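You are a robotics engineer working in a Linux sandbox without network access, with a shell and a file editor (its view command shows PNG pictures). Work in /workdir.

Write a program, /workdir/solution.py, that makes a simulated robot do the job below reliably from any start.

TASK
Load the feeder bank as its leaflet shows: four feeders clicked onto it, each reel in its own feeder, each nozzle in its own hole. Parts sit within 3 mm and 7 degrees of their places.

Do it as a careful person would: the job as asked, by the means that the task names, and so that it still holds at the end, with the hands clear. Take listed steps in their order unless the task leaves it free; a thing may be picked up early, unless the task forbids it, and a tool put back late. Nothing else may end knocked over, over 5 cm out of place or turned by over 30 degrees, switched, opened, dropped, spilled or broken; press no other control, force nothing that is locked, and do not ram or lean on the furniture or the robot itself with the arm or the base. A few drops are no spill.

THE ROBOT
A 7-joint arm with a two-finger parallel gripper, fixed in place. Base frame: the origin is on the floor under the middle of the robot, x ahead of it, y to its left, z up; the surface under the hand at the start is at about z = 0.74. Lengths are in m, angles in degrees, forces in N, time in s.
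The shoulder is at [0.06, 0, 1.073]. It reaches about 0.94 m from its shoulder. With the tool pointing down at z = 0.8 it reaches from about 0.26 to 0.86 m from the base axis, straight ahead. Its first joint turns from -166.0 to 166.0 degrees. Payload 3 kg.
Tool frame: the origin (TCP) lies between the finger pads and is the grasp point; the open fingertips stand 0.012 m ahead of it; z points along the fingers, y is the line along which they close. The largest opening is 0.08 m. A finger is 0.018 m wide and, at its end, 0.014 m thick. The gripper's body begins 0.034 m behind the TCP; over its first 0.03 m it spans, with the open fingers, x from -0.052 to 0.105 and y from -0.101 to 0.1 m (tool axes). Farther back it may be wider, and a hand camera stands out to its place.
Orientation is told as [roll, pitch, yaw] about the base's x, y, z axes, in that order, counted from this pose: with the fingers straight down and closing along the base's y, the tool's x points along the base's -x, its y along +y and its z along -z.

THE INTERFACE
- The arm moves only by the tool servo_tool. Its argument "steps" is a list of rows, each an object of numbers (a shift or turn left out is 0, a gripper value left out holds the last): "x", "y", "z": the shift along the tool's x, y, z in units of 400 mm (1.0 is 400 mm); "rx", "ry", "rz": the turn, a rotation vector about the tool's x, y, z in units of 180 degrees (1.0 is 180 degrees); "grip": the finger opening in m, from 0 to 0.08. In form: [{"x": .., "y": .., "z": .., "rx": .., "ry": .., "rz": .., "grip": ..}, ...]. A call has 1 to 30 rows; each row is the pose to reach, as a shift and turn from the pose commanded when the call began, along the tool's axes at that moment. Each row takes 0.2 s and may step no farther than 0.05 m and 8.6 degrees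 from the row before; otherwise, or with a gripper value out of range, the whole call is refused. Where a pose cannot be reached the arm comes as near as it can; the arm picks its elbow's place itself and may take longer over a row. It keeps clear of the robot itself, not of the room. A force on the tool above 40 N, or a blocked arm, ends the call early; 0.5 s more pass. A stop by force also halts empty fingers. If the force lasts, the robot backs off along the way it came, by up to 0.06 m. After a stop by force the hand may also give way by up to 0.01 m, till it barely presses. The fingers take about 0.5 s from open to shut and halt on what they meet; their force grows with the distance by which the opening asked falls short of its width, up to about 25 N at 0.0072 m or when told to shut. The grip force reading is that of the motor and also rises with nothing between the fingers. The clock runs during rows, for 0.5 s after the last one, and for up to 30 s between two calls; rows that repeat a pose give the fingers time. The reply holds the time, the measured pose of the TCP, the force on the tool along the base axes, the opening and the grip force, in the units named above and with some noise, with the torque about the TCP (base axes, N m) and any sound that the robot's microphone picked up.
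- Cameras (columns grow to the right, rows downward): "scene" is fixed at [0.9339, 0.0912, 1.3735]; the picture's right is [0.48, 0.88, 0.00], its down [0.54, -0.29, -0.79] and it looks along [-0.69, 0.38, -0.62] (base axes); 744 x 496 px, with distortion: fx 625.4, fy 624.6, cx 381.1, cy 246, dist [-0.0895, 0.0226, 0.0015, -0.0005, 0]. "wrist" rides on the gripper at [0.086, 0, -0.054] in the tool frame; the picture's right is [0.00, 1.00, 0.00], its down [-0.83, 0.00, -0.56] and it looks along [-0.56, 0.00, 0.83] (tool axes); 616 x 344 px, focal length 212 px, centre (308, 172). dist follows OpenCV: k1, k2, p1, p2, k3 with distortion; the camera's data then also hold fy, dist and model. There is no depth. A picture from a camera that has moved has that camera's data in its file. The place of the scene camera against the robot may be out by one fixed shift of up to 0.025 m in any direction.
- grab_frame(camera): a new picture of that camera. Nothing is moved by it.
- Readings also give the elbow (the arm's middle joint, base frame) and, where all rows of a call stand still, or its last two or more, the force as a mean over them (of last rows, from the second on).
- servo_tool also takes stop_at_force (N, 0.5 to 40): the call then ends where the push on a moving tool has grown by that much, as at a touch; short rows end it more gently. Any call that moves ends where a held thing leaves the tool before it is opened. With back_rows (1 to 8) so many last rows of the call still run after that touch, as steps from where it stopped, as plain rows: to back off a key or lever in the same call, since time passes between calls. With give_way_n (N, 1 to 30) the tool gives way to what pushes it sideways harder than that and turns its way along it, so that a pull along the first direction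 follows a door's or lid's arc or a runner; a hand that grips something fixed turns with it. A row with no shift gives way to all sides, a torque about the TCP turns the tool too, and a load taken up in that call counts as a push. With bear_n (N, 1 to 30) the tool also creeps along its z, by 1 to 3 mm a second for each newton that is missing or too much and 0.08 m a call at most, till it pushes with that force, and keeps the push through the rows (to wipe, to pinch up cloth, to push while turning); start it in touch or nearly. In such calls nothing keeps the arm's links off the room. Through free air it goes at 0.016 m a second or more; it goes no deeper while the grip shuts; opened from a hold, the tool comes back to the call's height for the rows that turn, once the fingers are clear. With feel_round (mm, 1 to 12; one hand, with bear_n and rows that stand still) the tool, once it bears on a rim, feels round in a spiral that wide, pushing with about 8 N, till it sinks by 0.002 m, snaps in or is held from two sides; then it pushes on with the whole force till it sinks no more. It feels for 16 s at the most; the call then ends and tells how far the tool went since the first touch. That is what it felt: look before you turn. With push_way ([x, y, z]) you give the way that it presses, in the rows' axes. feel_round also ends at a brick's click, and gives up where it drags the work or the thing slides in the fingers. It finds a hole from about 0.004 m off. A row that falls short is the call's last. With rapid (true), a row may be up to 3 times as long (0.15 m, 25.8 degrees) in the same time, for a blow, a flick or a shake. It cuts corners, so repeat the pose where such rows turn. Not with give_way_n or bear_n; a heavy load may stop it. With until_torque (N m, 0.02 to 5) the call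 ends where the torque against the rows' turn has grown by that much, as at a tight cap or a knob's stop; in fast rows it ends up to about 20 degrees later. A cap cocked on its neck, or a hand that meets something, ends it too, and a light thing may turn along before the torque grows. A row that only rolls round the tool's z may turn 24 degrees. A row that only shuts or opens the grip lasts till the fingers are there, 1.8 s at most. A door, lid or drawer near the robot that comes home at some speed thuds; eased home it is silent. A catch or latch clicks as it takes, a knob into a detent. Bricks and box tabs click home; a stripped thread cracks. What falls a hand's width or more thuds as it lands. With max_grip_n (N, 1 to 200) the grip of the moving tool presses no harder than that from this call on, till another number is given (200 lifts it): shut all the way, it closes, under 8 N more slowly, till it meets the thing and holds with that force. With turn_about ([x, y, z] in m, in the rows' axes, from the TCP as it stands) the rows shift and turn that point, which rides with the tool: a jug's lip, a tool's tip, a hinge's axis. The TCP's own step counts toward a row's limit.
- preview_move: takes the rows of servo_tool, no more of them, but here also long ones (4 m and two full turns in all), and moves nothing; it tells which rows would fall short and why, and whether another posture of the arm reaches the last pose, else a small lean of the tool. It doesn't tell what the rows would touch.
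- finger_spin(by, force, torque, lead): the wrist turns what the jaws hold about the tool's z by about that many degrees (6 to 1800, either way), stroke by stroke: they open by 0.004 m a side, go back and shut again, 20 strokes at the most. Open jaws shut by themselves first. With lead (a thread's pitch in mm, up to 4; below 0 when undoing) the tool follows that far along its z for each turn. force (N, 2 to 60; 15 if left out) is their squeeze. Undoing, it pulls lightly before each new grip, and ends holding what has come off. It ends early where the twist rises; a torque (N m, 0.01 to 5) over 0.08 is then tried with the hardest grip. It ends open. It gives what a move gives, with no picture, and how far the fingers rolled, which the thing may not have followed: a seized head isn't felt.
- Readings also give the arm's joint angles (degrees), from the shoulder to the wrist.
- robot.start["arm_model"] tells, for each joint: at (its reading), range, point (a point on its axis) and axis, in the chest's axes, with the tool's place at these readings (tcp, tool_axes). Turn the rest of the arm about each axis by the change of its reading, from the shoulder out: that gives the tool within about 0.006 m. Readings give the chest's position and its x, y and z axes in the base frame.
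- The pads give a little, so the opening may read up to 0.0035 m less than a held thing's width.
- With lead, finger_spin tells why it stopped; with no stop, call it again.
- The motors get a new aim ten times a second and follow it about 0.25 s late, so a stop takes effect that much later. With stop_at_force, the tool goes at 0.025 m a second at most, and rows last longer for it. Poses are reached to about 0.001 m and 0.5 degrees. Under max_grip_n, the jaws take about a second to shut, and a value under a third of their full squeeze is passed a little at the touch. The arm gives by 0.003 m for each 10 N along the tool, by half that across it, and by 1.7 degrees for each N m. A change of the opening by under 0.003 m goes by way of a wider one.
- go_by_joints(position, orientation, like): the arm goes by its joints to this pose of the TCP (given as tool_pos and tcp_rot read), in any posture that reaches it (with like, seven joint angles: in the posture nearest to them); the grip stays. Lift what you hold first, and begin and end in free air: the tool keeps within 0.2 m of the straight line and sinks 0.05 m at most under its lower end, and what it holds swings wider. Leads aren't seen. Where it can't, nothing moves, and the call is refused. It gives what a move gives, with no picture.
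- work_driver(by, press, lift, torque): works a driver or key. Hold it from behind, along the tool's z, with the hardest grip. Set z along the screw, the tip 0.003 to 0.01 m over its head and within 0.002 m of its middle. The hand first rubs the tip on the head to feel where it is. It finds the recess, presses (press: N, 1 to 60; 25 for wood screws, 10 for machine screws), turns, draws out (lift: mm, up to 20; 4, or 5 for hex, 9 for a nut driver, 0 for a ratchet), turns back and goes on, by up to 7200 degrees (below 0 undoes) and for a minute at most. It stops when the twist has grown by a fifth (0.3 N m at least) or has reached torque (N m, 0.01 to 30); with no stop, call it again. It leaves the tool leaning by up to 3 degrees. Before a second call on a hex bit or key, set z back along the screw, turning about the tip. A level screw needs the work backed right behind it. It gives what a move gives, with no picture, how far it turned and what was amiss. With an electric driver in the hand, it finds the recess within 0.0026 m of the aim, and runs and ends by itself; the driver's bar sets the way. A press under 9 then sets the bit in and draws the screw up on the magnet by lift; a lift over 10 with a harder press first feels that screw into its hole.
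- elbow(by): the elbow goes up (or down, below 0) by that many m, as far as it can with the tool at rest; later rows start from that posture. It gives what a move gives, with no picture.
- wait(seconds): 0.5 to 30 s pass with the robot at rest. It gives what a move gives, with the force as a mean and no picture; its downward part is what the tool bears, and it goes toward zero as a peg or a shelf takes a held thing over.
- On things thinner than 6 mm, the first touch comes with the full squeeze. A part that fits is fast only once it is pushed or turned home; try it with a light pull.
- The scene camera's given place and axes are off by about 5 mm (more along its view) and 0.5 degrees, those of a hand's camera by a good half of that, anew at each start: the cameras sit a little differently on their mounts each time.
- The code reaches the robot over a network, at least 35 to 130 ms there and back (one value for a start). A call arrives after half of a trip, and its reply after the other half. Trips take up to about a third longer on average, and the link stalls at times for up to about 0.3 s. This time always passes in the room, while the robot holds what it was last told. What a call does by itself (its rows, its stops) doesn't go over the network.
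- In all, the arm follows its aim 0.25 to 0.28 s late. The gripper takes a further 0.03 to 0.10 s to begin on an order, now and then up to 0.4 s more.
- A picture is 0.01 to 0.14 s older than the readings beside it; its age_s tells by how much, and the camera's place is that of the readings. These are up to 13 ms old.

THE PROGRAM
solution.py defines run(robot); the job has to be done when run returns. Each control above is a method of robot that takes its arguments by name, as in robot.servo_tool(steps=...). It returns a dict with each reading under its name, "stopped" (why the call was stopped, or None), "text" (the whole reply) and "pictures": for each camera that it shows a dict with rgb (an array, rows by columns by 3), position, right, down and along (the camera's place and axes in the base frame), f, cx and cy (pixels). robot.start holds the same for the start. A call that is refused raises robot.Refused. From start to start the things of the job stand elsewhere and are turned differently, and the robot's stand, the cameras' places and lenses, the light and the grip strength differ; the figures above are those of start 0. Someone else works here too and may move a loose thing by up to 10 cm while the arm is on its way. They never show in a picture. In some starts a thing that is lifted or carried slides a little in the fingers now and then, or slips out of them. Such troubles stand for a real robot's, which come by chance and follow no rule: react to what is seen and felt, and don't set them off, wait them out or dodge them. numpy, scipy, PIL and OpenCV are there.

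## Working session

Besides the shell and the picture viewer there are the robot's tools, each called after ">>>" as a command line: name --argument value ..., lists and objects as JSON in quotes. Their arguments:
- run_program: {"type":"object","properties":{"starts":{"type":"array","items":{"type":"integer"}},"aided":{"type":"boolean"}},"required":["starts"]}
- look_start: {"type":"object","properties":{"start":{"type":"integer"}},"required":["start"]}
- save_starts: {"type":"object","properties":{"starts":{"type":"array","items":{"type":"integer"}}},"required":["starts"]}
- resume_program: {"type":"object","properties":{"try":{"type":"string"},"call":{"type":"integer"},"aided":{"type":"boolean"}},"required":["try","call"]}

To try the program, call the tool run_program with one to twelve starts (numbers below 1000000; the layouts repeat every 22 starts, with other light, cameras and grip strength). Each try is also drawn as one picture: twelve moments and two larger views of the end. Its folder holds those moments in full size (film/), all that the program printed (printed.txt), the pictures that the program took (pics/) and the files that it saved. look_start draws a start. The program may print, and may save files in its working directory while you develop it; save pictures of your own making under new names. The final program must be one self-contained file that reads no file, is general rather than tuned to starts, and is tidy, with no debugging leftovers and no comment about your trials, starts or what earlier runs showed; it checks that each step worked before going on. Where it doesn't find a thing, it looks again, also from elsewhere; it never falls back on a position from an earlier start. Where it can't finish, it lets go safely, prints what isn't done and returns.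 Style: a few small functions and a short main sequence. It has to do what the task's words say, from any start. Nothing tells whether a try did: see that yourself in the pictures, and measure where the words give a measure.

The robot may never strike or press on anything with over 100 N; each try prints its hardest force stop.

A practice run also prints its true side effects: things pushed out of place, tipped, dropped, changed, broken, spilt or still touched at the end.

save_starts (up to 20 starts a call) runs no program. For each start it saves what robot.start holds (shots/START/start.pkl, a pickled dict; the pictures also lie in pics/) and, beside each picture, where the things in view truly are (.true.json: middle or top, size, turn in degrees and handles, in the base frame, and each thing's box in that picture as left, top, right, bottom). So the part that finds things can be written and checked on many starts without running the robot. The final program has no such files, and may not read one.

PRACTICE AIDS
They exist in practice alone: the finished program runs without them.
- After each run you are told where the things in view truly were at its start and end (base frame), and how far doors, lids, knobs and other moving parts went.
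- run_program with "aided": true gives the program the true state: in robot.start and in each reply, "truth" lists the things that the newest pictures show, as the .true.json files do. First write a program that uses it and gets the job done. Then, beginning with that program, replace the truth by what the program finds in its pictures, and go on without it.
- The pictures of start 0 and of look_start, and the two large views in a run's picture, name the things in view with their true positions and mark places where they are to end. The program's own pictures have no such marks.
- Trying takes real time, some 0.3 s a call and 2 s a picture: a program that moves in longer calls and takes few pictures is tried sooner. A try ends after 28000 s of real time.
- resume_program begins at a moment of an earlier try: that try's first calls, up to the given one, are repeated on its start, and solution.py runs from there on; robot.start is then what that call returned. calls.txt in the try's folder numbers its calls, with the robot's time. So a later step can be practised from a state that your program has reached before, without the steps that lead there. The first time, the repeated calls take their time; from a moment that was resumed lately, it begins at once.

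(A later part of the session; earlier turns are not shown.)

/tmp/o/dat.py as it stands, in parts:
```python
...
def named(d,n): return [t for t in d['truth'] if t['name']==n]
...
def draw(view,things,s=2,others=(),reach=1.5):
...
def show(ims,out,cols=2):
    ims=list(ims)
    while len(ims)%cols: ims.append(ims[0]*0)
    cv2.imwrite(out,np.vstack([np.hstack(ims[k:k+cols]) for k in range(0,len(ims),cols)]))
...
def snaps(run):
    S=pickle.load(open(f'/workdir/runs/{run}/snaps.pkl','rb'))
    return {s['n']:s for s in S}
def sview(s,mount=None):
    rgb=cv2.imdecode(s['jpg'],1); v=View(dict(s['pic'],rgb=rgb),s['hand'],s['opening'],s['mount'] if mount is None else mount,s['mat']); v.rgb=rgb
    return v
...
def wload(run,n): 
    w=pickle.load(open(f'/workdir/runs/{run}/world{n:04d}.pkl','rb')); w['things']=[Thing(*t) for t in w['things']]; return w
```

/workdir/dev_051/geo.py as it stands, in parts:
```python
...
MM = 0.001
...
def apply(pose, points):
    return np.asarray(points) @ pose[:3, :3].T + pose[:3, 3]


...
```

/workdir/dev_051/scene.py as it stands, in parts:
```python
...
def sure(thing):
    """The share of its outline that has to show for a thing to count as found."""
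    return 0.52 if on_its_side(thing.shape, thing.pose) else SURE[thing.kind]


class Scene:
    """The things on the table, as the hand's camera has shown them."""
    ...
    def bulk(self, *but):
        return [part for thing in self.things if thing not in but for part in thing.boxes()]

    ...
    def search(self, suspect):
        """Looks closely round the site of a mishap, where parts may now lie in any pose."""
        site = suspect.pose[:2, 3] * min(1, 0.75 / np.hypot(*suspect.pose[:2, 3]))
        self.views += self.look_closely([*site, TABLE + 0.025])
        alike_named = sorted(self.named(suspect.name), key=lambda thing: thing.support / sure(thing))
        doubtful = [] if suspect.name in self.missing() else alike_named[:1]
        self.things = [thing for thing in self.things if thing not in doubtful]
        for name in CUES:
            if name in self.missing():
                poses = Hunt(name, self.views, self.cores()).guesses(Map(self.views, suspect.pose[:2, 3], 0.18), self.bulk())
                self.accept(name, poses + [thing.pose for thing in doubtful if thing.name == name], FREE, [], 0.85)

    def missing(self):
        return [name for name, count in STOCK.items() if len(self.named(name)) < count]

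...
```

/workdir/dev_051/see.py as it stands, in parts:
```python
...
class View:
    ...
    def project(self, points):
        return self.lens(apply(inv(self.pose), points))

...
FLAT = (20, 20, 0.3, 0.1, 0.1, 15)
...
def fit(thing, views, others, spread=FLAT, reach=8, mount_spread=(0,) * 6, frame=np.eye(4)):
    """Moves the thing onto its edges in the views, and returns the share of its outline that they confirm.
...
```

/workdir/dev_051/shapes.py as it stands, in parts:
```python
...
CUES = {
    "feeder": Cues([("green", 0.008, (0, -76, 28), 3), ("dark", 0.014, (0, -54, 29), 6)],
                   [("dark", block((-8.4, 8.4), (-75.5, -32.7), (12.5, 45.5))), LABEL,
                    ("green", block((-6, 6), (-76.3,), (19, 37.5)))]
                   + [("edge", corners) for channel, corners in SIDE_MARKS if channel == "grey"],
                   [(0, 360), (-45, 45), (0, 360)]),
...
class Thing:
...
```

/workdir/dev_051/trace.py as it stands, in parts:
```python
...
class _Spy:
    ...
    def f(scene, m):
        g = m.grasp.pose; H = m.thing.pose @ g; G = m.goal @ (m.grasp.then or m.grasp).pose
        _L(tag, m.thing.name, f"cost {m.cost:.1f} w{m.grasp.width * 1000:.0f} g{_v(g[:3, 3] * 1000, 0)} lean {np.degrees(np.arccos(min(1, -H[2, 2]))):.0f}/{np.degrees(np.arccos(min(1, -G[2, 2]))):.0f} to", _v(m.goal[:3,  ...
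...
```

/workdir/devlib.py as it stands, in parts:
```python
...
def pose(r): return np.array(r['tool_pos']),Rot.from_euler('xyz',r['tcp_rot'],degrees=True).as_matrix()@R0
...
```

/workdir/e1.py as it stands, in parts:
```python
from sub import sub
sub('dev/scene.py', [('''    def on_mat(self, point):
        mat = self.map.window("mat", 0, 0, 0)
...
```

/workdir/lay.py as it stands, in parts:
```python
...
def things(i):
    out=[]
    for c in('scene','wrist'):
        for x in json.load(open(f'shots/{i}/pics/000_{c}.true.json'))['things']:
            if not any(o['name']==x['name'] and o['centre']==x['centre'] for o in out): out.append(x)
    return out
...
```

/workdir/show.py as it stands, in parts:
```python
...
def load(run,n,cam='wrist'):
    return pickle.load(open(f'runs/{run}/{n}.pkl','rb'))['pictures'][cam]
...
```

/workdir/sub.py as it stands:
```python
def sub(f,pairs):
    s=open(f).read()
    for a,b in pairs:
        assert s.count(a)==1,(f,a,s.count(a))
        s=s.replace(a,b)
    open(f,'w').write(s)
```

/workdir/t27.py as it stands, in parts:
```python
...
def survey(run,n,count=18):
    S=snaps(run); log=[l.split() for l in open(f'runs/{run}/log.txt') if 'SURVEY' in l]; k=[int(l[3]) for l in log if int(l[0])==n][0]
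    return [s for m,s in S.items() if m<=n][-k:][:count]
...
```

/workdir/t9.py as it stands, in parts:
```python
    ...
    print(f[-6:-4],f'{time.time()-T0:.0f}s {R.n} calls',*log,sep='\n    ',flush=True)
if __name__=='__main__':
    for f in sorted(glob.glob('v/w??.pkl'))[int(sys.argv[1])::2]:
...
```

>>> run_program --starts '[97,98,99,100,101,102,103,104,105,106,107,108]'

```text
start 97: the program ran to its end; ended at 924 s after 571 calls; force stops 0; side effects: none; picture: runs/052_start97/film.png
truly, at the start (base frame, m): feeder bank middle [0.619, 0.028, 0.751], turned -43.0 degrees; mini reel middle [0.742, -0.144, 0.793], turned -17.0 degrees; mini reel middle [0.677, -0.125, 0.793], turned -17.0 degrees; mini reel middle [0.774, -0.154, 0.793], turned -17.0 degrees; mini reel middle [0.709, -0.134, 0.793], turned -17.0 degrees; placer nozzle middle [0.879, -0.117, 0.756], turned -152.0 degrees; placer nozzle middle [0.495, -0.034, 0.756], turned 57.0 degrees; tape feeder middle [0.444, 0.242, 0.753], turned -144.0 degrees; tape feeder middle [0.456, 0.161, 0.772], turned -54.0 degrees; tape feeder middle [0.476, 0.134, 0.772], turned -54.0 degrees; tape feeder middle [0.496, 0.106, 0.772], turned -54.0 degrees; feeder stand middle [0.466, 0.147, 0.746], turned -54.0 degrees; feeder bank leaflet middle [0.749, 0.223, 0.873], turned -42.0 degrees
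truly, at the end (base frame, m): feeder bank middle [0.618, 0.028, 0.751], turned -43.0 degrees; mini reel middle [0.742, -0.144, 0.793], turned -17.0 degrees; mini reel middle [0.677, -0.125, 0.793], turned -17.0 degrees; mini reel middle [0.774, -0.154, 0.793], turned -17.0 degrees; mini reel middle [0.709, -0.134, 0.793], turned -17.0 degrees; placer nozzle middle [0.879, -0.117, 0.756], turned -152.0 degrees; placer nozzle middle [0.495, -0.034, 0.756], turned 57.0 degrees; tape feeder middle [0.614, 0.049, 0.781], turned -43.0 degrees; tape feeder middle [0.461, 0.165, 0.762], turned 104.0 degrees; tape feeder middle [0.48, 0.128, 0.774], turned -54.0 degrees; tape feeder middle [0.496, 0.106, 0.772], turned -54.0 degrees; feeder stand middle [0.466, 0.148, 0.746], turned -54.0 degrees; feeder bank leaflet middle [0.749, 0.223, 0.873], turned -42.0 degrees
Looking again: the views of the bank do not agree.
Looking again: the feeder is not between the fingers.
Looking again: the way in is blocked.
Looking again: the way in is blocked.
Looking again: the way in is blocked.
Not in place: feeder, feeder, feeder, white reel, blue reel, yellow reel, red reel, green nozzle, orange nozzle.

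start 98: the program ran to its end; ended at 456 s after 442 calls; force stops 0; side effects: none; picture: runs/052_start98/film.png
truly, at the start (base frame, m): feeder bank middle [0.353, 0.507, 0.751], turned -4.0 degrees; mini reel middle [0.56, 0.484, 0.793], turned -2.0 degrees; mini reel middle [0.492, 0.486, 0.793], turned -2.0 degrees; mini reel middle [0.594, 0.483, 0.793], turned -2.0 degrees; mini reel middle [0.526, 0.485, 0.793], turned -2.0 degrees; placer nozzle middle [0.485, 0.35, 0.756], turned 136.0 degrees; placer nozzle middle [0.464, 0.537, 0.756], turned 22.0 degrees; tape feeder middle [0.125, 0.535, 0.772], turned -2.0 degrees; tape feeder middle [0.159, 0.534, 0.772], turned -2.0 degrees; tape feeder middle [0.193, 0.533, 0.772], turned -2.0 degrees; tape feeder middle [0.227, 0.532, 0.772], turned -2.0 degrees; feeder stand middle [0.176, 0.534, 0.746], turned -2.0 degrees
truly, at the end (base frame, m): feeder bank middle [0.352, 0.507, 0.751], turned -4.0 degrees; mini reel middle [0.301, 0.544, 0.824], turned -4.0 degrees; mini reel middle [0.337, 0.541, 0.824], turned -4.0 degrees; mini reel middle [0.373, 0.538, 0.824], turned -4.0 degrees; mini reel middle [0.409, 0.536, 0.824], turned -4.0 degrees; placer nozzle middle [0.323, 0.43, 0.768], turned 131.0 degrees; placer nozzle middle [0.371, 0.426, 0.768], turned -71.0 degrees; tape feeder middle [0.299, 0.523, 0.781], turned -4.0 degrees; tape feeder middle [0.407, 0.516, 0.781], turned -4.0 degrees; tape feeder middle [0.335, 0.521, 0.781], turned -4.0 degrees; tape feeder middle [0.371, 0.518, 0.781], turned -4.0 degrees; reel stand middle [0.542, 0.454, 0.751], turned -2.0 degrees
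The bank is loaded.

start 99: the program ran to its end; ended at 516 s after 504 calls; force stops 0; side effects: none; picture: runs/052_start99/film.png
truly, at the start (base frame, m): feeder bank middle [0.465, 0.457, 0.751], turned 0.0 degrees; mini reel middle [0.695, 0.459, 0.793], turned 10.0 degrees; mini reel middle [0.628, 0.447, 0.793], turned 10.0 degrees; mini reel middle [0.729, 0.465, 0.793], turned 10.0 degrees; mini reel middle [0.662, 0.453, 0.793], turned 10.0 degrees; placer nozzle middle [0.595, 0.466, 0.756], turned 89.0 degrees; placer nozzle middle [0.369, 0.338, 0.756], turned 170.0 degrees; tape feeder middle [0.231, 0.475, 0.772], turned 0.0 degrees; tape feeder middle [0.352, 0.296, 0.749], turned 0.0 degrees; tape feeder middle [0.299, 0.475, 0.772], turned 0.0 degrees; tape feeder middle [0.333, 0.475, 0.772], turned 0.0 degrees; feeder stand middle [0.282, 0.475, 0.746], turned 0.0 degrees; feeder bank leaflet middle [0.461, 0.687, 0.873], turned -2.0 degrees
truly, at the end (base frame, m): feeder bank middle [0.465, 0.457, 0.751], turned 0.0 degrees; mini reel middle [0.411, 0.49, 0.824], turned 0.0 degrees; mini reel middle [0.447, 0.49, 0.824], turned 0.0 degrees; mini reel middle [0.484, 0.49, 0.824], turned 0.0 degrees; mini reel middle [0.519, 0.49, 0.824], turned 0.0 degrees; placer nozzle middle [0.442, 0.377, 0.768], turned -2.0 degrees; placer nozzle middle [0.489, 0.377, 0.768], turned -115.0 degrees; tape feeder middle [0.483, 0.47, 0.781], turned 0.0 degrees; tape feeder middle [0.447, 0.47, 0.781], turned 0.0 degrees; tape feeder middle [0.411, 0.47, 0.781], turned 0.0 degrees; tape feeder middle [0.519, 0.47, 0.781], turned 0.0 degrees; reel stand middle [0.684, 0.425, 0.751], turned 10.0 degrees
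The bank is loaded.

start 100: the program ran to its end; ended at 439 s after 438 calls; force stops 0; side effects: none; picture: runs/052_start100/film.png
truly, at the start (base frame, m): feeder bank middle [0.466, 0.538, 0.751], turned 3.0 degrees; mini reel middle [0.656, 0.493, 0.793], turned 2.0 degrees; mini reel middle [0.588, 0.491, 0.793], turned 2.0 degrees; mini reel middle [0.69, 0.494, 0.793], turned 2.0 degrees; mini reel middle [0.622, 0.492, 0.793], turned 2.0 degrees; placer nozzle middle [0.749, 0.387, 0.756], turned -60.0 degrees; placer nozzle middle [0.737, 0.425, 0.756], turned 34.0 degrees; tape feeder middle [0.242, 0.535, 0.772], turned 1.0 degrees; tape feeder middle [0.276, 0.536, 0.772], turned 1.0 degrees; tape feeder middle [0.31, 0.537, 0.772], turned 1.0 degrees; tape feeder middle [0.344, 0.538, 0.772], turned 1.0 degrees; reel stand middle [0.64, 0.461, 0.751], turned 2.0 degrees
truly, at the end (base frame, m): feeder bank middle [0.466, 0.537, 0.751], turned 3.0 degrees; mini reel middle [0.41, 0.568, 0.824], turned 3.0 degrees; mini reel middle [0.446, 0.57, 0.824], turned 3.0 degrees; mini reel middle [0.482, 0.571, 0.824], turned 3.0 degrees; mini reel middle [0.518, 0.573, 0.824], turned 3.0 degrees; placer nozzle middle [0.446, 0.458, 0.768], turned 3.0 degrees; placer nozzle middle [0.494, 0.46, 0.768], turned 36.0 degrees; tape feeder middle [0.447, 0.549, 0.781], turned 3.0 degrees; tape feeder middle [0.483, 0.551, 0.781], turned 3.0 degrees; tape feeder middle [0.412, 0.547, 0.781], turned 3.0 degrees; tape feeder middle [0.519, 0.553, 0.781], turned 3.0 degrees; reel stand middle [0.64, 0.461, 0.751], turned 2.0 degrees; feeder bank leaflet middle [0.542, 0.748, 0.873], turned 0.0 degrees
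The bank is loaded.

start 101: the program ran to its end; ended at 745 s after 604 calls; force stops 0; side effects: none; picture: runs/052_start101/film.png
truly, at the start (base frame, m): feeder bank middle [0.369, 0.44, 0.751], turned -168.0 degrees; mini reel middle [0.587, 0.51, 0.793], turned 6.0 degrees; mini reel middle [0.519, 0.503, 0.793], turned 6.0 degrees; mini reel middle [0.621, 0.514, 0.793], turned 6.0 degrees; mini reel middle [0.553, 0.507, 0.793], turned 6.0 degrees; placer nozzle middle [0.696, 0.594, 0.756], turned -8.0 degrees; placer nozzle middle [0.382, 0.665, 0.756], turned -81.0 degrees; tape feeder middle [0.135, 0.5, 0.772], turned 1.0 degrees; tape feeder middle [0.169, 0.501, 0.772], turned 1.0 degrees; tape feeder middle [0.203, 0.501, 0.772], turned 1.0 degrees; tape feeder middle [0.237, 0.502, 0.772], turned 1.0 degrees
truly, at the end (base frame, m): feeder bank middle [0.369, 0.44, 0.751], turned -168.0 degrees; mini reel middle [0.429, 0.415, 0.824], turned 12.0 degrees; mini reel middle [0.394, 0.409, 0.824], turned 12.0 degrees; mini reel middle [0.359, 0.401, 0.824], turned 12.0 degrees; mini reel middle [0.324, 0.396, 0.824], turned 12.0 degrees; placer nozzle middle [0.376, 0.522, 0.768], turned -100.0 degrees; placer nozzle middle [0.33, 0.512, 0.768], turned 80.0 degrees; tape feeder middle [0.389, 0.431, 0.781], turned -168.0 degrees; tape feeder middle [0.354, 0.424, 0.781], turned -168.0 degrees; tape feeder middle [0.319, 0.416, 0.781], turned -168.0 degrees; tape feeder middle [0.424, 0.439, 0.781], turned -168.0 degrees; reel stand middle [0.573, 0.478, 0.751], turned 6.0 degrees
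Looking again: the feeder is not between the fingers.
The bank is loaded.

start 102: the program ran to its end; ended at 481 s after 440 calls; force stops 0; side effects: none; picture: runs/052_start102/film.png
truly, at the start (base frame, m): feeder bank middle [0.329, 0.454, 0.751], turned -34.0 degrees; mini reel middle [0.565, 0.358, 0.793], turned -56.0 degrees; mini reel middle [0.527, 0.414, 0.793], turned -56.0 degrees; mini reel middle [0.584, 0.329, 0.793], turned -56.0 degrees; mini reel middle [0.546, 0.386, 0.793], turned -56.0 degrees; placer nozzle middle [0.351, 0.31, 0.756], turned -46.0 degrees; placer nozzle middle [0.613, 0.278, 0.756], turned 130.0 degrees; tape feeder middle [0.216, 0.671, 0.772], turned -45.0 degrees; tape feeder middle [0.24, 0.647, 0.772], turned -45.0 degrees; tape feeder middle [0.264, 0.623, 0.772], turned -45.0 degrees; tape feeder middle [0.288, 0.599, 0.772], turned -45.0 degrees; feeder stand middle [0.252, 0.635, 0.746], turned -45.0 degrees
truly, at the end (base frame, m): feeder bank middle [0.328, 0.453, 0.751], turned -33.0 degrees; mini reel middle [0.301, 0.511, 0.824], turned -34.0 degrees; mini reel middle [0.332, 0.491, 0.824], turned -34.0 degrees; mini reel middle [0.362, 0.471, 0.824], turned -33.0 degrees; mini reel middle [0.392, 0.451, 0.824], turned -33.0 degrees; placer nozzle middle [0.265, 0.401, 0.768], turned -49.0 degrees; placer nozzle middle [0.305, 0.374, 0.768], turned 50.0 degrees; tape feeder middle [0.381, 0.435, 0.781], turned -34.0 degrees; tape feeder middle [0.29, 0.494, 0.781], turned -34.0 degrees; tape feeder middle [0.32, 0.474, 0.781], turned -34.0 degrees; tape feeder middle [0.351, 0.454, 0.781], turned -33.0 degrees; feeder bank leaflet middle [0.54, 0.66, 0.873], turned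 -45.0 degrees; reel stand middle [0.53, 0.354, 0.751], turned -56.0 degrees
The bank is loaded.

start 103: the program ran to its end; ended at 489 s after 460 calls; force stops 0; side effects: none; picture: runs/052_start103/film.png
truly, at the start (base frame, m): feeder bank middle [0.153, 0.629, 0.751], turned -55.0 degrees; mini reel middle [0.327, 0.518, 0.793], turned -45.0 degrees; mini reel middle [0.279, 0.566, 0.793], turned -45.0 degrees; mini reel middle [0.352, 0.494, 0.793], turned -45.0 degrees; mini reel middle [0.303, 0.542, 0.793], turned -45.0 degrees; placer nozzle middle [0.392, 0.45, 0.756], turned 17.0 degrees; placer nozzle middle [0.419, 0.505, 0.756], turned 105.0 degrees; tape feeder middle [0.005, 0.824, 0.772], turned -51.0 degrees; tape feeder middle [0.026, 0.797, 0.772], turned -51.0 degrees; tape feeder middle [0.048, 0.771, 0.772], turned -51.0 degrees; tape feeder middle [0.069, 0.744, 0.772], turned -51.0 degrees; reel stand middle [0.293, 0.508, 0.751], turned -45.0 degrees; thumb nut middle [0.558, 0.227, 0.83], turned -45.0 degrees; finger guard middle [0.583, 0.202, 0.818], turned -45.0 degrees; drive fan middle [0.583, 0.202, 0.805], turned -45.0 degrees; drive heat sink middle [0.583, 0.202, 0.786], turned -45.0 degrees
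truly, at the end (base frame, m): feeder bank middle [0.152, 0.629, 0.751], turned -55.0 degrees; mini reel middle [0.148, 0.692, 0.824], turned -55.0 degrees; mini reel middle [0.169, 0.663, 0.824], turned -55.0 degrees; mini reel middle [0.19, 0.633, 0.824], turned -55.0 degrees; mini reel middle [0.211, 0.604, 0.824], turned -55.0 degrees; placer nozzle middle [0.074, 0.603, 0.768], turned 95.0 degrees; placer nozzle middle [0.102, 0.564, 0.768], turned 171.0 degrees; tape feeder middle [0.194, 0.592, 0.781], turned -55.0 degrees; tape feeder middle [0.132, 0.68, 0.781], turned -55.0 degrees; tape feeder middle [0.173, 0.621, 0.781], turned -55.0 degrees; tape feeder middle [0.153, 0.651, 0.781], turned -55.0 degrees; feeder bank leaflet middle [0.309, 0.807, 0.873], turned -45.0 degrees; reel stand middle [0.293, 0.508, 0.751], turned -45.0 degrees
The bank is loaded.

start 104: the program ran to its end; ended at 555 s after 516 calls; force stops 0; side effects: none; picture: runs/052_start104/film.png
truly, at the start (base frame, m): feeder bank middle [0.457, 0.463, 0.751], turned 0.0 degrees; mini reel middle [0.691, 0.496, 0.793], turned -6.0 degrees; mini reel middle [0.624, 0.502, 0.793], turned -6.0 degrees; mini reel middle [0.725, 0.492, 0.793], turned -6.0 degrees; mini reel middle [0.657, 0.499, 0.793], turned -6.0 degrees; placer nozzle middle [0.594, 0.503, 0.756], turned -80.0 degrees; placer nozzle middle [0.751, 0.338, 0.756], turned -7.0 degrees; tape feeder middle [0.231, 0.493, 0.772], turned -1.0 degrees; tape feeder middle [0.265, 0.493, 0.772], turned -1.0 degrees; tape feeder middle [0.299, 0.492, 0.772], turned -1.0 degrees; tape feeder middle [0.574, 0.308, 0.749], turned -80.0 degrees; feeder stand middle [0.282, 0.492, 0.746], turned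 -1.0 degrees
truly, at the end (base frame, m): feeder bank middle [0.456, 0.463, 0.751], turned 0.0 degrees; mini reel middle [0.403, 0.497, 0.824], turned -1.0 degrees; mini reel middle [0.439, 0.496, 0.824], turned 0.0 degrees; mini reel middle [0.475, 0.496, 0.824], turned 0.0 degrees; mini reel middle [0.511, 0.496, 0.824], turned 0.0 degrees; placer nozzle middle [0.432, 0.384, 0.768], turned -169.0 degrees; placer nozzle middle [0.48, 0.384, 0.768], turned 82.0 degrees; tape feeder middle [0.474, 0.476, 0.781], turned 0.0 degrees; tape feeder middle [0.51, 0.476, 0.781], turned 0.0 degrees; tape feeder middle [0.402, 0.476, 0.781], turned -1.0 degrees; tape feeder middle [0.438, 0.476, 0.781], turned 0.0 degrees; reel stand middle [0.671, 0.466, 0.751], turned -6.0 degrees
The bank is loaded.

start 105: the program ran to its end; ended at 565 s after 503 calls; force stops 0; side effects: none; picture: runs/052_start105/film.png
truly, at the start (base frame, m): feeder bank middle [0.361, 0.531, 0.751], turned -9.0 degrees; mini reel middle [0.589, 0.596, 0.793], turned -2.0 degrees; mini reel middle [0.521, 0.598, 0.793], turned -2.0 degrees; mini reel middle [0.623, 0.595, 0.793], turned -2.0 degrees; mini reel middle [0.555, 0.597, 0.793], turned -2.0 degrees; placer nozzle middle [0.335, 0.678, 0.756], turned 153.0 degrees; placer nozzle middle [0.686, 0.552, 0.756], turned 154.0 degrees; tape feeder middle [0.112, 0.601, 0.772], turned -2.0 degrees; tape feeder middle [0.146, 0.6, 0.772], turned -2.0 degrees; tape feeder middle [0.18, 0.599, 0.772], turned -2.0 degrees; tape feeder middle [0.214, 0.598, 0.772], turned -2.0 degrees; feeder stand middle [0.163, 0.599, 0.746], turned -2.0 degrees; feeder bank leaflet middle [0.365, 0.799, 0.873], turned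 0.0 degrees
truly, at the end (base frame, m): feeder bank middle [0.361, 0.531, 0.751], turned -9.0 degrees; mini reel middle [0.313, 0.572, 0.824], turned -9.0 degrees; mini reel middle [0.349, 0.567, 0.824], turned -9.0 degrees; mini reel middle [0.384, 0.561, 0.824], turned -9.0 degrees; mini reel middle [0.42, 0.556, 0.824], turned -9.0 degrees; placer nozzle middle [0.325, 0.457, 0.768], turned -144.0 degrees; placer nozzle middle [0.373, 0.45, 0.768], turned 178.0 degrees; tape feeder middle [0.31, 0.552, 0.781], turned -9.0 degrees; tape feeder middle [0.416, 0.536, 0.781], turned -9.0 degrees; tape feeder middle [0.381, 0.541, 0.781], turned -9.0 degrees; tape feeder middle [0.345, 0.547, 0.781], turned -9.0 degrees; reel stand middle [0.571, 0.565, 0.751], turned -2.0 degrees
The bank is loaded.

start 106: the program ran to its end; ended at 671 s after 584 calls; force stops 0; side effects: none; picture: runs/052_start106/film.png
truly, at the start (base frame, m): feeder bank middle [0.256, 0.606, 0.751], turned -43.0 degrees; mini reel middle [0.469, 0.518, 0.793], turned -45.0 degrees; mini reel middle [0.421, 0.566, 0.793], turned -45.0 degrees; mini reel middle [0.493, 0.494, 0.793], turned -45.0 degrees; mini reel middle [0.445, 0.542, 0.793], turned -45.0 degrees; placer nozzle middle [0.321, 0.751, 0.756], turned -176.0 degrees; placer nozzle middle [0.577, 0.445, 0.756], turned 45.0 degrees; tape feeder middle [0.055, 0.79, 0.749], turned -25.0 degrees; tape feeder middle [0.17, 0.785, 0.772], turned -45.0 degrees; tape feeder middle [0.194, 0.761, 0.772], turned -45.0 degrees; tape feeder middle [0.218, 0.737, 0.772], turned -45.0 degrees; thumb nut middle [0.699, 0.227, 0.83], turned -45.0 degrees; reel stand middle [0.435, 0.508, 0.751], turned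 -45.0 degrees; finger guard middle [0.725, 0.202, 0.818], turned -45.0 degrees
truly, at the end (base frame, m): feeder bank middle [0.256, 0.606, 0.751], turned -43.0 degrees; mini reel middle [0.24, 0.667, 0.824], turned -43.0 degrees; mini reel middle [0.266, 0.642, 0.824], turned -43.0 degrees; mini reel middle [0.292, 0.618, 0.824], turned -43.0 degrees; mini reel middle [0.318, 0.594, 0.824], turned -43.0 degrees; placer nozzle middle [0.185, 0.565, 0.768], turned -37.0 degrees; placer nozzle middle [0.22, 0.532, 0.768], turned 92.0 degrees; tape feeder middle [0.252, 0.628, 0.781], turned -43.0 degrees; tape feeder middle [0.304, 0.579, 0.781], turned -43.0 degrees; tape feeder middle [0.278, 0.603, 0.781], turned -43.0 degrees; tape feeder middle [0.226, 0.652, 0.781], turned -43.0 degrees; reel stand middle [0.435, 0.508, 0.751], turned -45.0 degrees; feeder bank leaflet middle [0.469, 0.802, 0.873], turned -45.0 degrees
The bank is loaded.

start 107: the program ran to its end; ended at 464 s after 445 calls; force stops 0; side effects: none; picture: runs/052_start107/film.png
truly, at the start (base frame, m): feeder bank middle [0.615, 0.11, 0.751], turned -44.0 degrees; mini reel middle [0.799, 0.001, 0.793], turned -48.0 degrees; mini reel middle [0.753, 0.051, 0.793], turned -48.0 degrees; mini reel middle [0.822, -0.024, 0.793], turned -48.0 degrees; mini reel middle [0.776, 0.026, 0.793], turned -48.0 degrees; placer nozzle middle [0.809, -0.124, 0.756], turned -166.0 degrees; placer nozzle middle [0.539, -0.026, 0.756], turned -48.0 degrees; tape feeder middle [0.469, 0.295, 0.772], turned -41.0 degrees; tape feeder middle [0.494, 0.273, 0.772], turned -41.0 degrees; tape feeder middle [0.52, 0.25, 0.772], turned -41.0 degrees; tape feeder middle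 [0.545, 0.228, 0.772], turned -41.0 degrees
truly, at the end (base frame, m): feeder bank middle [0.614, 0.109, 0.751], turned -44.0 degrees; mini reel middle [0.598, 0.171, 0.824], turned -44.0 degrees; mini reel middle [0.624, 0.145, 0.824], turned -44.0 degrees; mini reel middle [0.65, 0.121, 0.824], turned -44.0 degrees; mini reel middle [0.676, 0.096, 0.824], turned -44.0 degrees; placer nozzle middle [0.542, 0.069, 0.768], turned 105.0 degrees; placer nozzle middle [0.576, 0.036, 0.768], turned -32.0 degrees; tape feeder middle [0.583, 0.156, 0.781], turned -44.0 degrees; tape feeder middle [0.662, 0.082, 0.781], turned -44.0 degrees; tape feeder middle [0.636, 0.106, 0.781], turned -44.0 degrees; tape feeder middle [0.61, 0.131, 0.781], turned -44.0 degrees; reel stand middle [0.765, -0.007, 0.751], turned -48.0 degrees; thumb nut middle [1.018, -0.303, 0.83], turned -45.0 degrees; feeder bank leaflet middle [0.791, 0.263, 0.873], turned -45.0 degrees
The bank is loaded.

start 108: the program ran to its end; ended at 568 s after 525 calls; force stops 0; side effects: none; picture: runs/052_start108/film.png
truly, at the start (base frame, m): feeder bank middle [0.316, 0.505, 0.751], turned 11.0 degrees; mini reel middle [0.524, 0.595, 0.793], turned -1.0 degrees; mini reel middle [0.456, 0.595, 0.793], turned -1.0 degrees; mini reel middle [0.558, 0.594, 0.793], turned -1.0 degrees; mini reel middle [0.49, 0.595, 0.793], turned -1.0 degrees; placer nozzle middle [0.469, 0.677, 0.756], turned 130.0 degrees; placer nozzle middle [0.605, 0.498, 0.756], turned -94.0 degrees; tape feeder middle [0.076, 0.525, 0.772], turned 5.0 degrees; tape feeder middle [0.109, 0.527, 0.772], turned 5.0 degrees; tape feeder middle [0.143, 0.53, 0.772], turned 5.0 degrees; tape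 feeder middle [0.12, 0.684, 0.749], turned -158.0 degrees
truly, at the end (base frame, m): feeder bank middle [0.316, 0.504, 0.751], turned 11.0 degrees; mini reel middle [0.257, 0.526, 0.824], turned 11.0 degrees; mini reel middle [0.292, 0.533, 0.824], turned 11.0 degrees; mini reel middle [0.327, 0.54, 0.824], turned 11.0 degrees; mini reel middle [0.363, 0.547, 0.824], turned 11.0 degrees; placer nozzle middle [0.308, 0.422, 0.768], turned 142.0 degrees; placer nozzle middle [0.355, 0.432, 0.768], turned -175.0 degrees; tape feeder middle [0.26, 0.506, 0.781], turned 11.0 degrees; tape feeder middle [0.366, 0.527, 0.781], turned 11.0 degrees; tape feeder middle [0.331, 0.52, 0.781], turned 11.0 degrees; tape feeder middle [0.295, 0.513, 0.781], turned 11.0 degrees; reel stand middle [0.507, 0.564, 0.751], turned -1.0 degrees
The bank is loaded.
```

```bash
cd /workdir; grep -v 'held feeder' runs/052_start97/log.txt | cut -c1-175
```

```text
   6    5.2 FRAME ['stopped', 'text', 'taken', 'pictures'] []
   6    5.2    fit bank  0.47/115 [2.4 2.5 2.2] [-0.0 0.0 1.8] 
  37   45.1 TROUBLE calibrate the views of the bank do not agree ['calibrate']
  37   45.1 LET GO None
  46   56.0    fit bank  0.92/172 [-0.7 1.2 1.0] [0.0 -0.0 1.8] 
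  76   96.7 mount [86.6 -1.1 -53.7] [-26.74 -26.57 86.82] bank [618.5 27.6 761.8] yaw-42.9 up[0.00 0.00 1.00] 0.97
  76   96.7 SURVEY 9 views; missing [] cpu26 leal:0.69 banb:0.96 fees:0.54 rees:0.62 feef:0.55 feef:0.50 feef:0.47 feef:0.70 whir:0.59 blur:0.66 yelr:0.71 redr:0.69 gren:0.83 
  76   96.7 ASIDE feeder cost 10.2 w45 g[-15 62 22] lean 8/5 to [529 -143 749] cpu28
  85  127.5    fit feeder  0.39/120 [0.1 0.4 0.3] [-0.6 0.0 -0.0] 
 112  154.6    . servo [517.7 -78.4 764.3] F [0.4 0.5 -1.2] w 0.0418 [] touch15 
 120  161.1    fit feeder  0.45/105 [0.0 0.3 1.4] [0.1 -0.0 -0.0] 
 120  161.1 ASIDE feeder cost 8.8 w45 g[-8 10 22] lean 18/72 to [508 -91 816] cpu30
 126  167.3    fit feeder  0.65/224 [-0.0 -1.6 -1.5] [-1.1 -0.0 0.0] 
 154  197.6    . servo [490.9 -108.7 807.1] F [-0.8 0.6 0.0] w 0.0417 [] touch13 
 162  204.1    fit feeder  0.39/200 [-1.5 0.1 0.8] [-0.0 -0.1 -0.0] 
 162  204.1 MOUNT feeder cost 0.8 w18 g[0 -5 41] lean 75/15 to [614 49 762] cpu30
 171  213.9    fit feeder  0.50/272 [0.4 -0.1 1.0] [0.0 -0.1 0.0] 
 188  232.5    fit bank  0.76/84 [-0.1 -0.3 -0.1] [0.0 0.0 -0.0] 
 195  239.3    . servo [610.4 45.3 803.6] F [-2.9 -0.9 -2.1] w 0.0179 ['heard: snap'] touch7 
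 203  246.0    fit feeder  0.54/272 [0.0 0.1 0.1] [-0.0 0.0 -0.2] 
 203  246.0 MOUNT feeder cost 1.4 w18 g[0 -5 41] lean 0/0 to [641 25 762] cpu30
 207  250.3    fit feeder  0.62/272 [-0.7 -0.4 0.1] [0.0 -0.0 0.1] 
 218  261.2 TROUBLE mount the feeder is not between the fingers ['mount', 'bring', 'travel', 'creep', 'jump', 'note']
 218  261.2 LET GO None
 219  262.2    . servo [451.3 159.9 903.4] F [0.1 0.5 0.3] w 0.0 [] stopped in row 3: the held thing left the tool; the commanded pose is now the me 
 239  285.6 SEARCH feeder [455 162 859] missing ['feeder'] ['0.54', '0.48', '0.41'] cpu55
 246  320.4    . go_by [425.1 247.5 959.8] F [0.4 -0.1 0.5] w 0.0797 []  posture off 14
 259  332.3 SEARCHED feeder 0.48 [495.8 105.9 753.2] yaw-54.3 up[0.00 0.00 1.00]  cpu66
 259  332.3 SEARCHED feeder 0.41 [476.8 140.3 753.1] yaw-54.4 up[0.00 0.00 1.00]  cpu66
 296  414.4 SURVEY 22 views; missing ['feeder'] cpu189 banb:0.94 leal:0.82 fees:0.68 rees:0.73 feef:0.54 feef:0.48 feef:0.41 whir:0.57 blur:0.68 yelr:0.66 redr:0.69 gren:0.79 
 296  414.4 MOUNT feeder cost 0.8 w18 g[0 -5 45] lean 0/0 to [640 25 762] cpu190
 301  450.4    fit feeder  0.37/273 [1.9 -1.9 0.0] [-0.0 0.0 0.6] 
 308  456.1    . go_by [472.5 135.6 804.8] F [-1.8 1.9 4.7] w 0.0272 []  
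 309  456.9    . go_by [472.5 135.1 803.7] F [-1.2 0.1 12.1] w 0.0278 []  
 317  463.4    . go_by [472.3 135.0 803.1] F [-0.8 -2.5 13.1] w 0.0272 []  
 325  469.9    . go_by [473.2 133.5 803.5] F [-3.3 -2.1 14.3] w 0.0271 []  
 331  474.8    . go_by [470.8 136.4 810.6] F [-1.2 -0.6 6.7] w 0.0262 []  
 339  481.3    . go_by [473.7 133.0 803.2] F [-3.1 -2.4 11.0] w 0.027 []  
 340  482.2 TROUBLE pick the way in is blocked ['pick', 'enter']
 340  482.2 LET GO None
 359  506.2 SEARCH feeder [476 138 753] missing ['feeder'] ['0.55', '0.50', '0.34'] cpu213
 366  539.9    . go_by [451.3 223.5 960.1] F [1.2 0.6 0.4] w 0.08 []  posture off 12
 379  554.4 SEARCHED feeder 0.50 [498.1 102.8 753.3] yaw-54.0 up[0.00 0.00 1.00]  cpu225
 379  554.4 SEARCHED feeder 0.34 [480.6 134.2 753.1] yaw-54.9 up[0.00 0.00 1.00]  cpu225
 416  635.5 SURVEY 22 views; missing ['feeder'] cpu339 banb:0.93 leal:0.86 fees:0.66 rees:0.71 feef:0.55 feef:0.50 feef:0.34 whir:0.56 blur:0.67 yelr:0.65 redr:0.72 gren:0.78 
 416  635.5 MOUNT feeder cost 1.5 w18 g[0 -5 41] lean 0/0 to [640 25 762] cpu340
 421  672.2    fit feeder  0.40/273 [1.3 -2.2 0.0] [0.0 0.0 1.3] 
 427  677.2    . go_by [476.2 128.2 801.7] F [-1.2 -3.2 6.1] w 0.0217 []  
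 434  682.9    . go_by [475.0 129.4 802.1] F [-2.8 -1.9 5.3] w 0.0217 []  
 441  688.5    . go_by [476.9 127.2 801.6] F [-1.6 -1.8 5.2] w 0.0216 []  
 442  689.3    . go_by [477.8 126.3 799.0] F [-0.6 -5.8 12.4] w 0.0224 []  
 449  695.0    . go_by [475.0 129.5 802.2] F [0.2 -2.8 6.3] w 0.0217 []  
 455  700.1    . go_by [476.3 127.9 807.3] F [-4.4 1.4 8.1] w 0.0208 []  
 456  701.0 TROUBLE pick the way in is blocked ['pick', 'enter']
 456  701.0 LET GO None
 475  726.0 SEARCH feeder [480 132 753] missing ['feeder'] ['0.54', '0.50', '0.32'] cpu366
 495  774.0 SEARCHED feeder 0.50 [497.3 104.4 753.2] yaw-54.2 up[0.00 0.00 1.00]  cpu378
 495  774.0 SEARCHED feeder 0.32 [476.5 133.3 753.2] yaw-54.1 up[0.00 0.00 1.00]  cpu378
 532  857.4 SURVEY 22 views; missing ['feeder'] cpu498 banb:0.93 leal:0.88 fees:0.67 rees:0.70 feef:0.54 feef:0.50 feef:0.32 whir:0.58 blur:0.69 yelr:0.66 redr:0.70 gren:0.80 
 532  857.4 MOUNT feeder cost 1.5 w18 g[0 15 41] lean 0/0 to [640 25 762] cpu499
 537  893.3    fit feeder  0.51/254 [1.0 -0.8 -0.0] [-0.0 0.0 0.2] 
 543  898.3    . go_by [490.0 139.8 802.2] F [0.0 -2.4 6.9] w 0.0214 []  
 549  903.1    . go_by [488.6 141.8 806.8] F [-3.2 0.0 6.7] w 0.0211 []  
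 555  908.0    . go_by [490.1 140.5 806.8] F [-3.3 -0.9 7.8] w 0.0211 []  
 562  913.6    . go_by [488.5 141.7 803.0] F [-1.6 -1.4 9.5] w 0.0214 []  
 568  918.4    . go_by [490.5 139.2 806.8] F [-2.2 -1.0 6.1] w 0.0212 []  
 569  919.3 TROUBLE pick the way in is blocked ['pick', 'enter']
 569  919.3 LET GO None
 571  923.6 END cpu499
```

View /workdir/runs/052_start97/film.png

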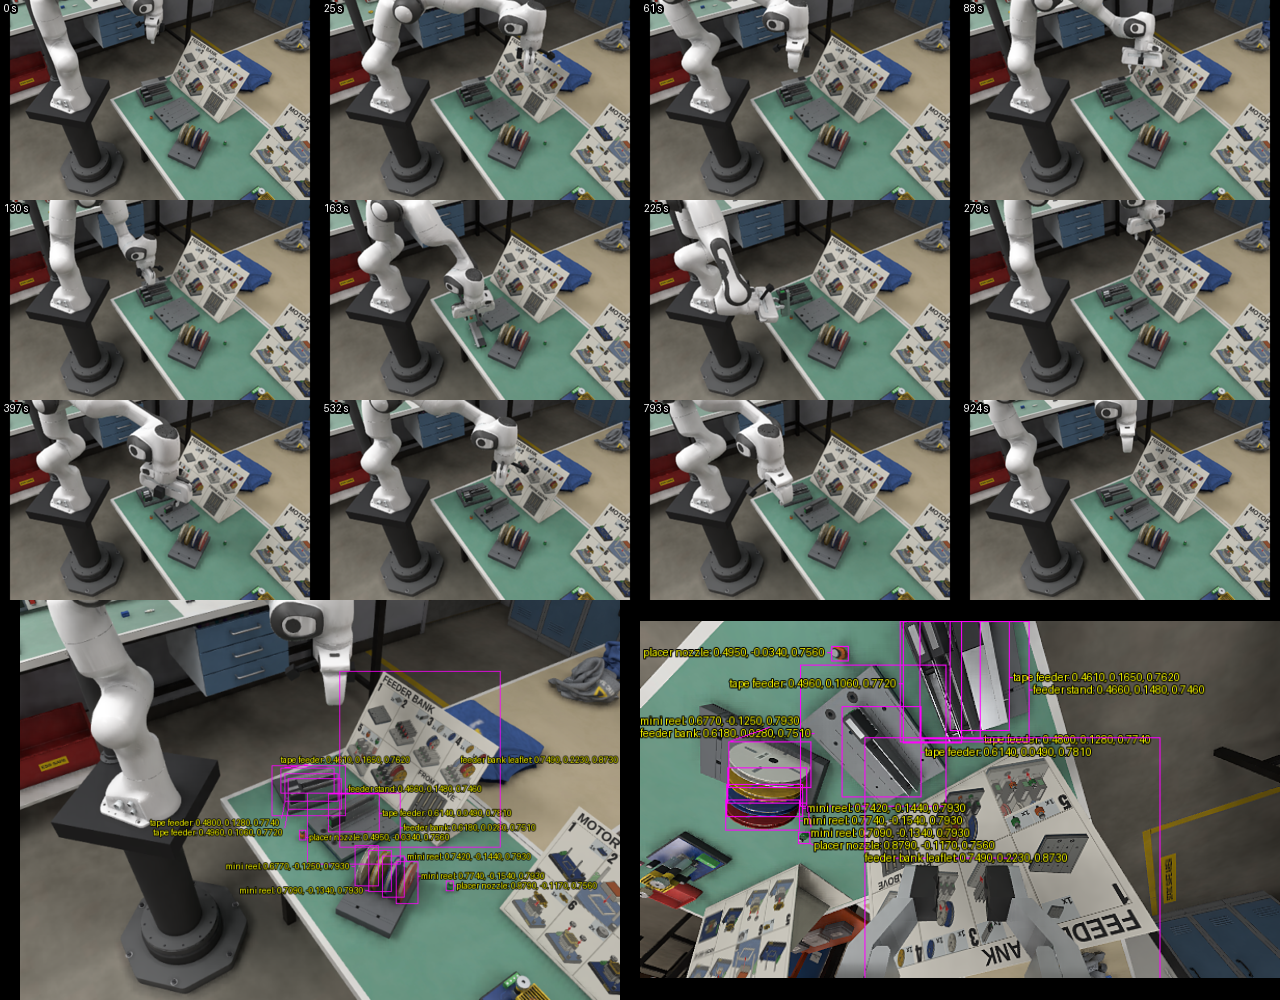

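```bash
cd /workdir; cat > t66.py <<'EOF'
from dat import *
S=snaps('052_start97'); ns=[n for n in S if 220<n<=259]; print(ns)
w=wload('052_start97',296); ims=[]
for n in ns[-6:]:
    v=sview(S[n]); im=draw(v,[t for t in w['things'] if t.kind=='feeder'],3); c=(v.project(np.array([[.47,.14,.77]]))[0]*3).astype(int)
    im=np.pad(im,((300,300),(300,300),(0,0))); ims.append(im[c[1]+60:c[1]+540,c[0]+70:c[0]+530])
show(ims,'v/a.png',3)
EOF
python3 t66.py; cat t43.py
```

```text
[225, 227, 229, 235, 237, 239, 242, 248, 254, 259]
# offline replay of the first survey with the present code
from dat import *
class FakeArm: pass
def replay(run):
    S=snaps(run); ws=sorted(glob.glob(f'runs/{run}/world*.pkl')); n=int(ws[0][-8:-4]); w=wload(run,n)
    use=[s for k,s in S.items() if k<=n][-9:]
    sc=Scene.__new__(Scene); sc.things=[]; sc.suspect=None
    mount=[s for k,s in S.items() if k>n][0]['mount']
    sc.views=[sview(s,mount) for s in use]; sc.bank=[t for t in w['things'] if t.name=='bank'][0]
    sc.map=Map(sc.views,sc.bank.pose[:2,3],.46); before=[sc.bank]; t0=time.time()
    for thorough,name in itertools.product((False,True),sc.missing()):
        sc.find(name,before,thorough); sc.bank=(sc.named('bank') or [sc.bank])[0]
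    d=[min([np.linalg.norm(t.middle()-x.middle())/MM for x in sc.named(t.name)],default=999) for t in w['things']]
    [print('  ',t.name,t.middle(),[(x.middle(),round(x.support,2)) for x in sc.named(t.name)]) for t,e in zip(w['things'],d) if e>5]
    print(run,len(sc.things),len(w['things']),sc.missing(),f'maxdiff {max(d):.1f} {time.time()-t0:.0f}s',flush=True)
for r in sys.argv[1:]: replay(r)
```

View /workdir/v/a.png

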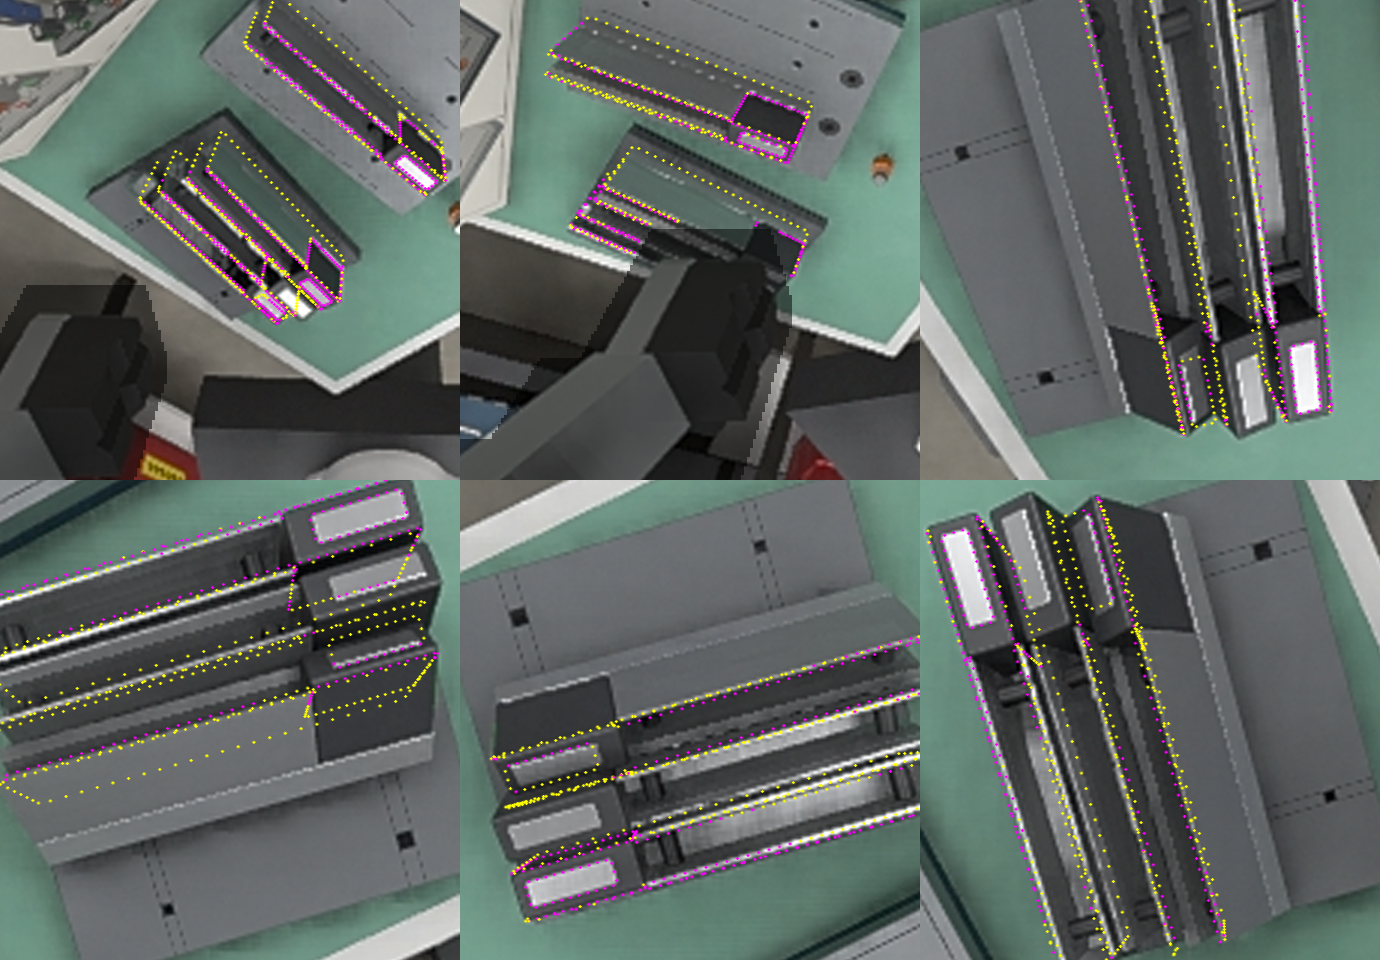

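```bash
cd /workdir; nproc; cat > t67.py <<'EOF'
# offline replay of stored close searches
from dat import *
from multiprocessing import Pool
KEY={"feeder": "tape feeder", "reel": "mini reel", "nozzle": "placer nozzle"}
def replay(f):
    cv2.setNumThreads(1)
    run=f.split('/')[1]; n=int(f[-8:-4]); S=snaps(run); d=pickle.load(open(f,'rb'))
    m=[int(l.split()[0]) for l in open(f'runs/{run}/log.txt') if ('SEARCHED' in l or 'SURVEY' in l) and int(l.split()[0])>=n]
    if not m: return f'{run} {n} none'
    ring=[s for k,s in S.items() if k<=n][-6:]; close=[s for k,s in S.items() if n<k<=m[0] and s['hand'][2,3]<1.0][:4]
    sc=Scene.__new__(Scene); sc.things=[]
    for nm,P,sup in d['things']: t=Thing(nm,P); t.support=sup; sc.things.append(t)
    sc.bank=(sc.named('bank') or [None])[0]
    sc.views=[sview(s) for s in ring]; sc.look_closely=lambda p:[sview(s) for s in close]; t0=time.time()
    sc.search(Thing(*d['suspect'])); truth={str(t['centre']):t for s in ring+close for t in s['truth']}.values(); out=[]
    for t in sc.things:
        if t.kind in KEY:
            c=apply(t.pose,{"feeder":[0,0,.019],"nozzle":[0,0,.016]}.get(t.kind,[0,0,0])); e=min([np.linalg.norm(x['centre']-c)/MM for x in truth if x['name']==KEY[t.kind]],default=-1)
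            if e>3.5 or t.pose[2,2]<.98: out.append(f"{t.name[:3]}{t.kind[0]} s{t.support:.2f} t{np.degrees(np.arccos(t.pose[2,2])):.0f} e{e:.0f}{'!!' if e>5 else ''}")
    return f"{run} {n} {d['suspect'][0][:3]}: miss{[x for x in sc.missing() if x in CUES]} {'; '.join(out)}".replace('_start','/').replace('miss[] ','')
if __name__=='__main__':
    fs=sorted(f for p in sys.argv[1:] for f in glob.glob(f'runs/{p}/search*.pkl'))
    with Pool(2) as P:
        for r in P.imap(replay,fs): print(r,flush=True)
EOF
ls runs/*/search*.pkl | wc -l; export OMP_NUM_THREADS=1 OPENBLAS_NUM_THREADS=1; time python3 t67.py '*' > v/s_old.txt 2>&1; wc -l v/s_old.txt; grep 'miss\|!!' v/s_old.txt
```

```text
2
61
61 v/s_old.txt
047/76 73 fee: feef s0.56 t96 e1; feef s0.54 t93 e319!!
047/76 434 whi: miss['white reel'] 
047/79 335 fee: miss['feeder'] feef s0.45 t90 e2
047/79 480 fee: miss['feeder'] feef s0.46 t91 e1
047/79 564 fee: miss['feeder'] feef s0.60 t91 e2
047/79 678 fee: miss['feeder'] feef s0.39 t91 e1
048/74 342 fee: miss['feeder'] 
048/74 420 fee: miss['feeder'] 
048/74 498 fee: miss['feeder'] 
048/75 88 fee: miss['feeder'] 
048/80 226 fee: miss['feeder'] 
048/80 304 fee: miss['feeder'] 
048/80 382 fee: miss['feeder'] 
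049/82 446 blu: miss['red reel'] blur s0.79 t19 e0
052/97 239 fee: miss['feeder'] 
052/97 359 fee: miss['feeder'] 
052/97 475 fee: miss['feeder'] 
real	4m6.997s
user	7m45.162s
sys	0m20.640s
```

```bash
cd /workdir; cat > e4.py <<'EOF'
from sub import sub
sub('dev/scene.py', [('''        alike_named = sorted(self.named(suspect.name), key=lambda thing: thing.support / sure(thing))
        doubtful = [] if suspect.name in self.missing() else alike_named[:1]
''','''        trust = {thing: fit(thing, self.views, self.bulk(thing), FLAT, 3) / sure(thing)
                 for thing in self.things if thing.kind == suspect.kind}
        doubtful = [thing for thing in sorted(trust, key=trust.get)[:2] if trust[thing] < 1.2]
''')])
EOF
python3 e4.py; export OMP_NUM_THREADS=1 OPENBLAS_NUM_THREADS=1; time python3 t67.py '*' > v/s_new.txt 2>&1; diff <(sed 's/ s0\.[0-9]*//g' v/s_old.txt) <(sed 's/ s0\.[0-9]*//g' v/s_new.txt) | grep '^[<>]' | sort -k2,3 -s
```

```text
< 047/76 434 whi: miss['white reel'] 
> 047/76 434 whi: whir t89 e228!!
< 047/76 73 fee: feef t96 e1; feef t93 e319!!
> 047/76 73 fee: feef t99 e2; feef t93 e319!!
< 047/79 125 fee: feef t69 e1
> 047/79 125 fee: feef t69 e2
< 047/79 335 fee: miss['feeder'] feef t90 e2
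> 047/79 335 fee: miss['feeder'] feef t90 e1
< 047/79 564 fee: miss['feeder'] feef t91 e2
> 047/79 564 fee: miss['feeder'] feef t91 e1
< 047/79 986 blu: blur t74 e2
> 047/79 986 blu: blur t91 e11!!
< 048/74 100 fee: feef t90 e2
> 048/74 100 fee: feef t88 e1
< 048/75 599 gre: gren t99 e2
> 048/75 599 gre: gren t98 e2
< 048/75 633 gre: gren t100 e1
> 048/75 633 gre: gren t99 e2
< 048/75 88 fee: miss['feeder'] 
> 048/75 88 fee: feef t104 e1
< 048/77 410 yel: yelr t98 e2
> 048/77 410 yel: yelr t97 e2
< 048/77 469 gre: yelr t98 e3; gren t95 e1
> 048/77 469 gre: yelr t98 e3; gren t96 e1
< 048/78 492 gre: gren t71 e2
> 048/78 492 gre: gren t98 e1
< 048/78 564 gre: gren t79 e1
> 048/78 564 gre: gren t94 e1
< 048/81 510 gre: gren t73 e2
> 048/81 510 gre: gren t97 e2
< 048/82 189 fee: feef t34 e1
> 048/82 189 fee: feef t33 e1
< 048/83 391 blu: gren t94 e1; blur t14 e1
> 048/83 391 blu: blur t14 e1; gren t94 e1
< 048/83 76 gre: gren t84 e2
> 048/83 76 gre: gren t94 e1
< 049/82 189 fee: feef t92 e1
> 049/82 189 fee: feef t91 e1
< 049/82 684 gre: gren t85 e2
> 049/82 684 gre: gren t96 e1
< 049/82 718 gre: gren t82 e3
> 049/82 718 gre: gren t82 e2
< 049/82 752 gre: gren t81 e2
> 049/82 752 gre: gren t81 e1
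< 049/85 143 fee: feef t90 e1
> 049/85 143 fee: feef t89 e1
< 049/85 725 gre: gren t80 e1
> 049/85 725 gre: gren t96 e1
< 051/87 82 fee: feef t79 e-1
> 051/87 82 fee: miss['feeder'] feef t79 e-1
real	3m47.931s
user	6m45.175s
sys	0m15.206s
```

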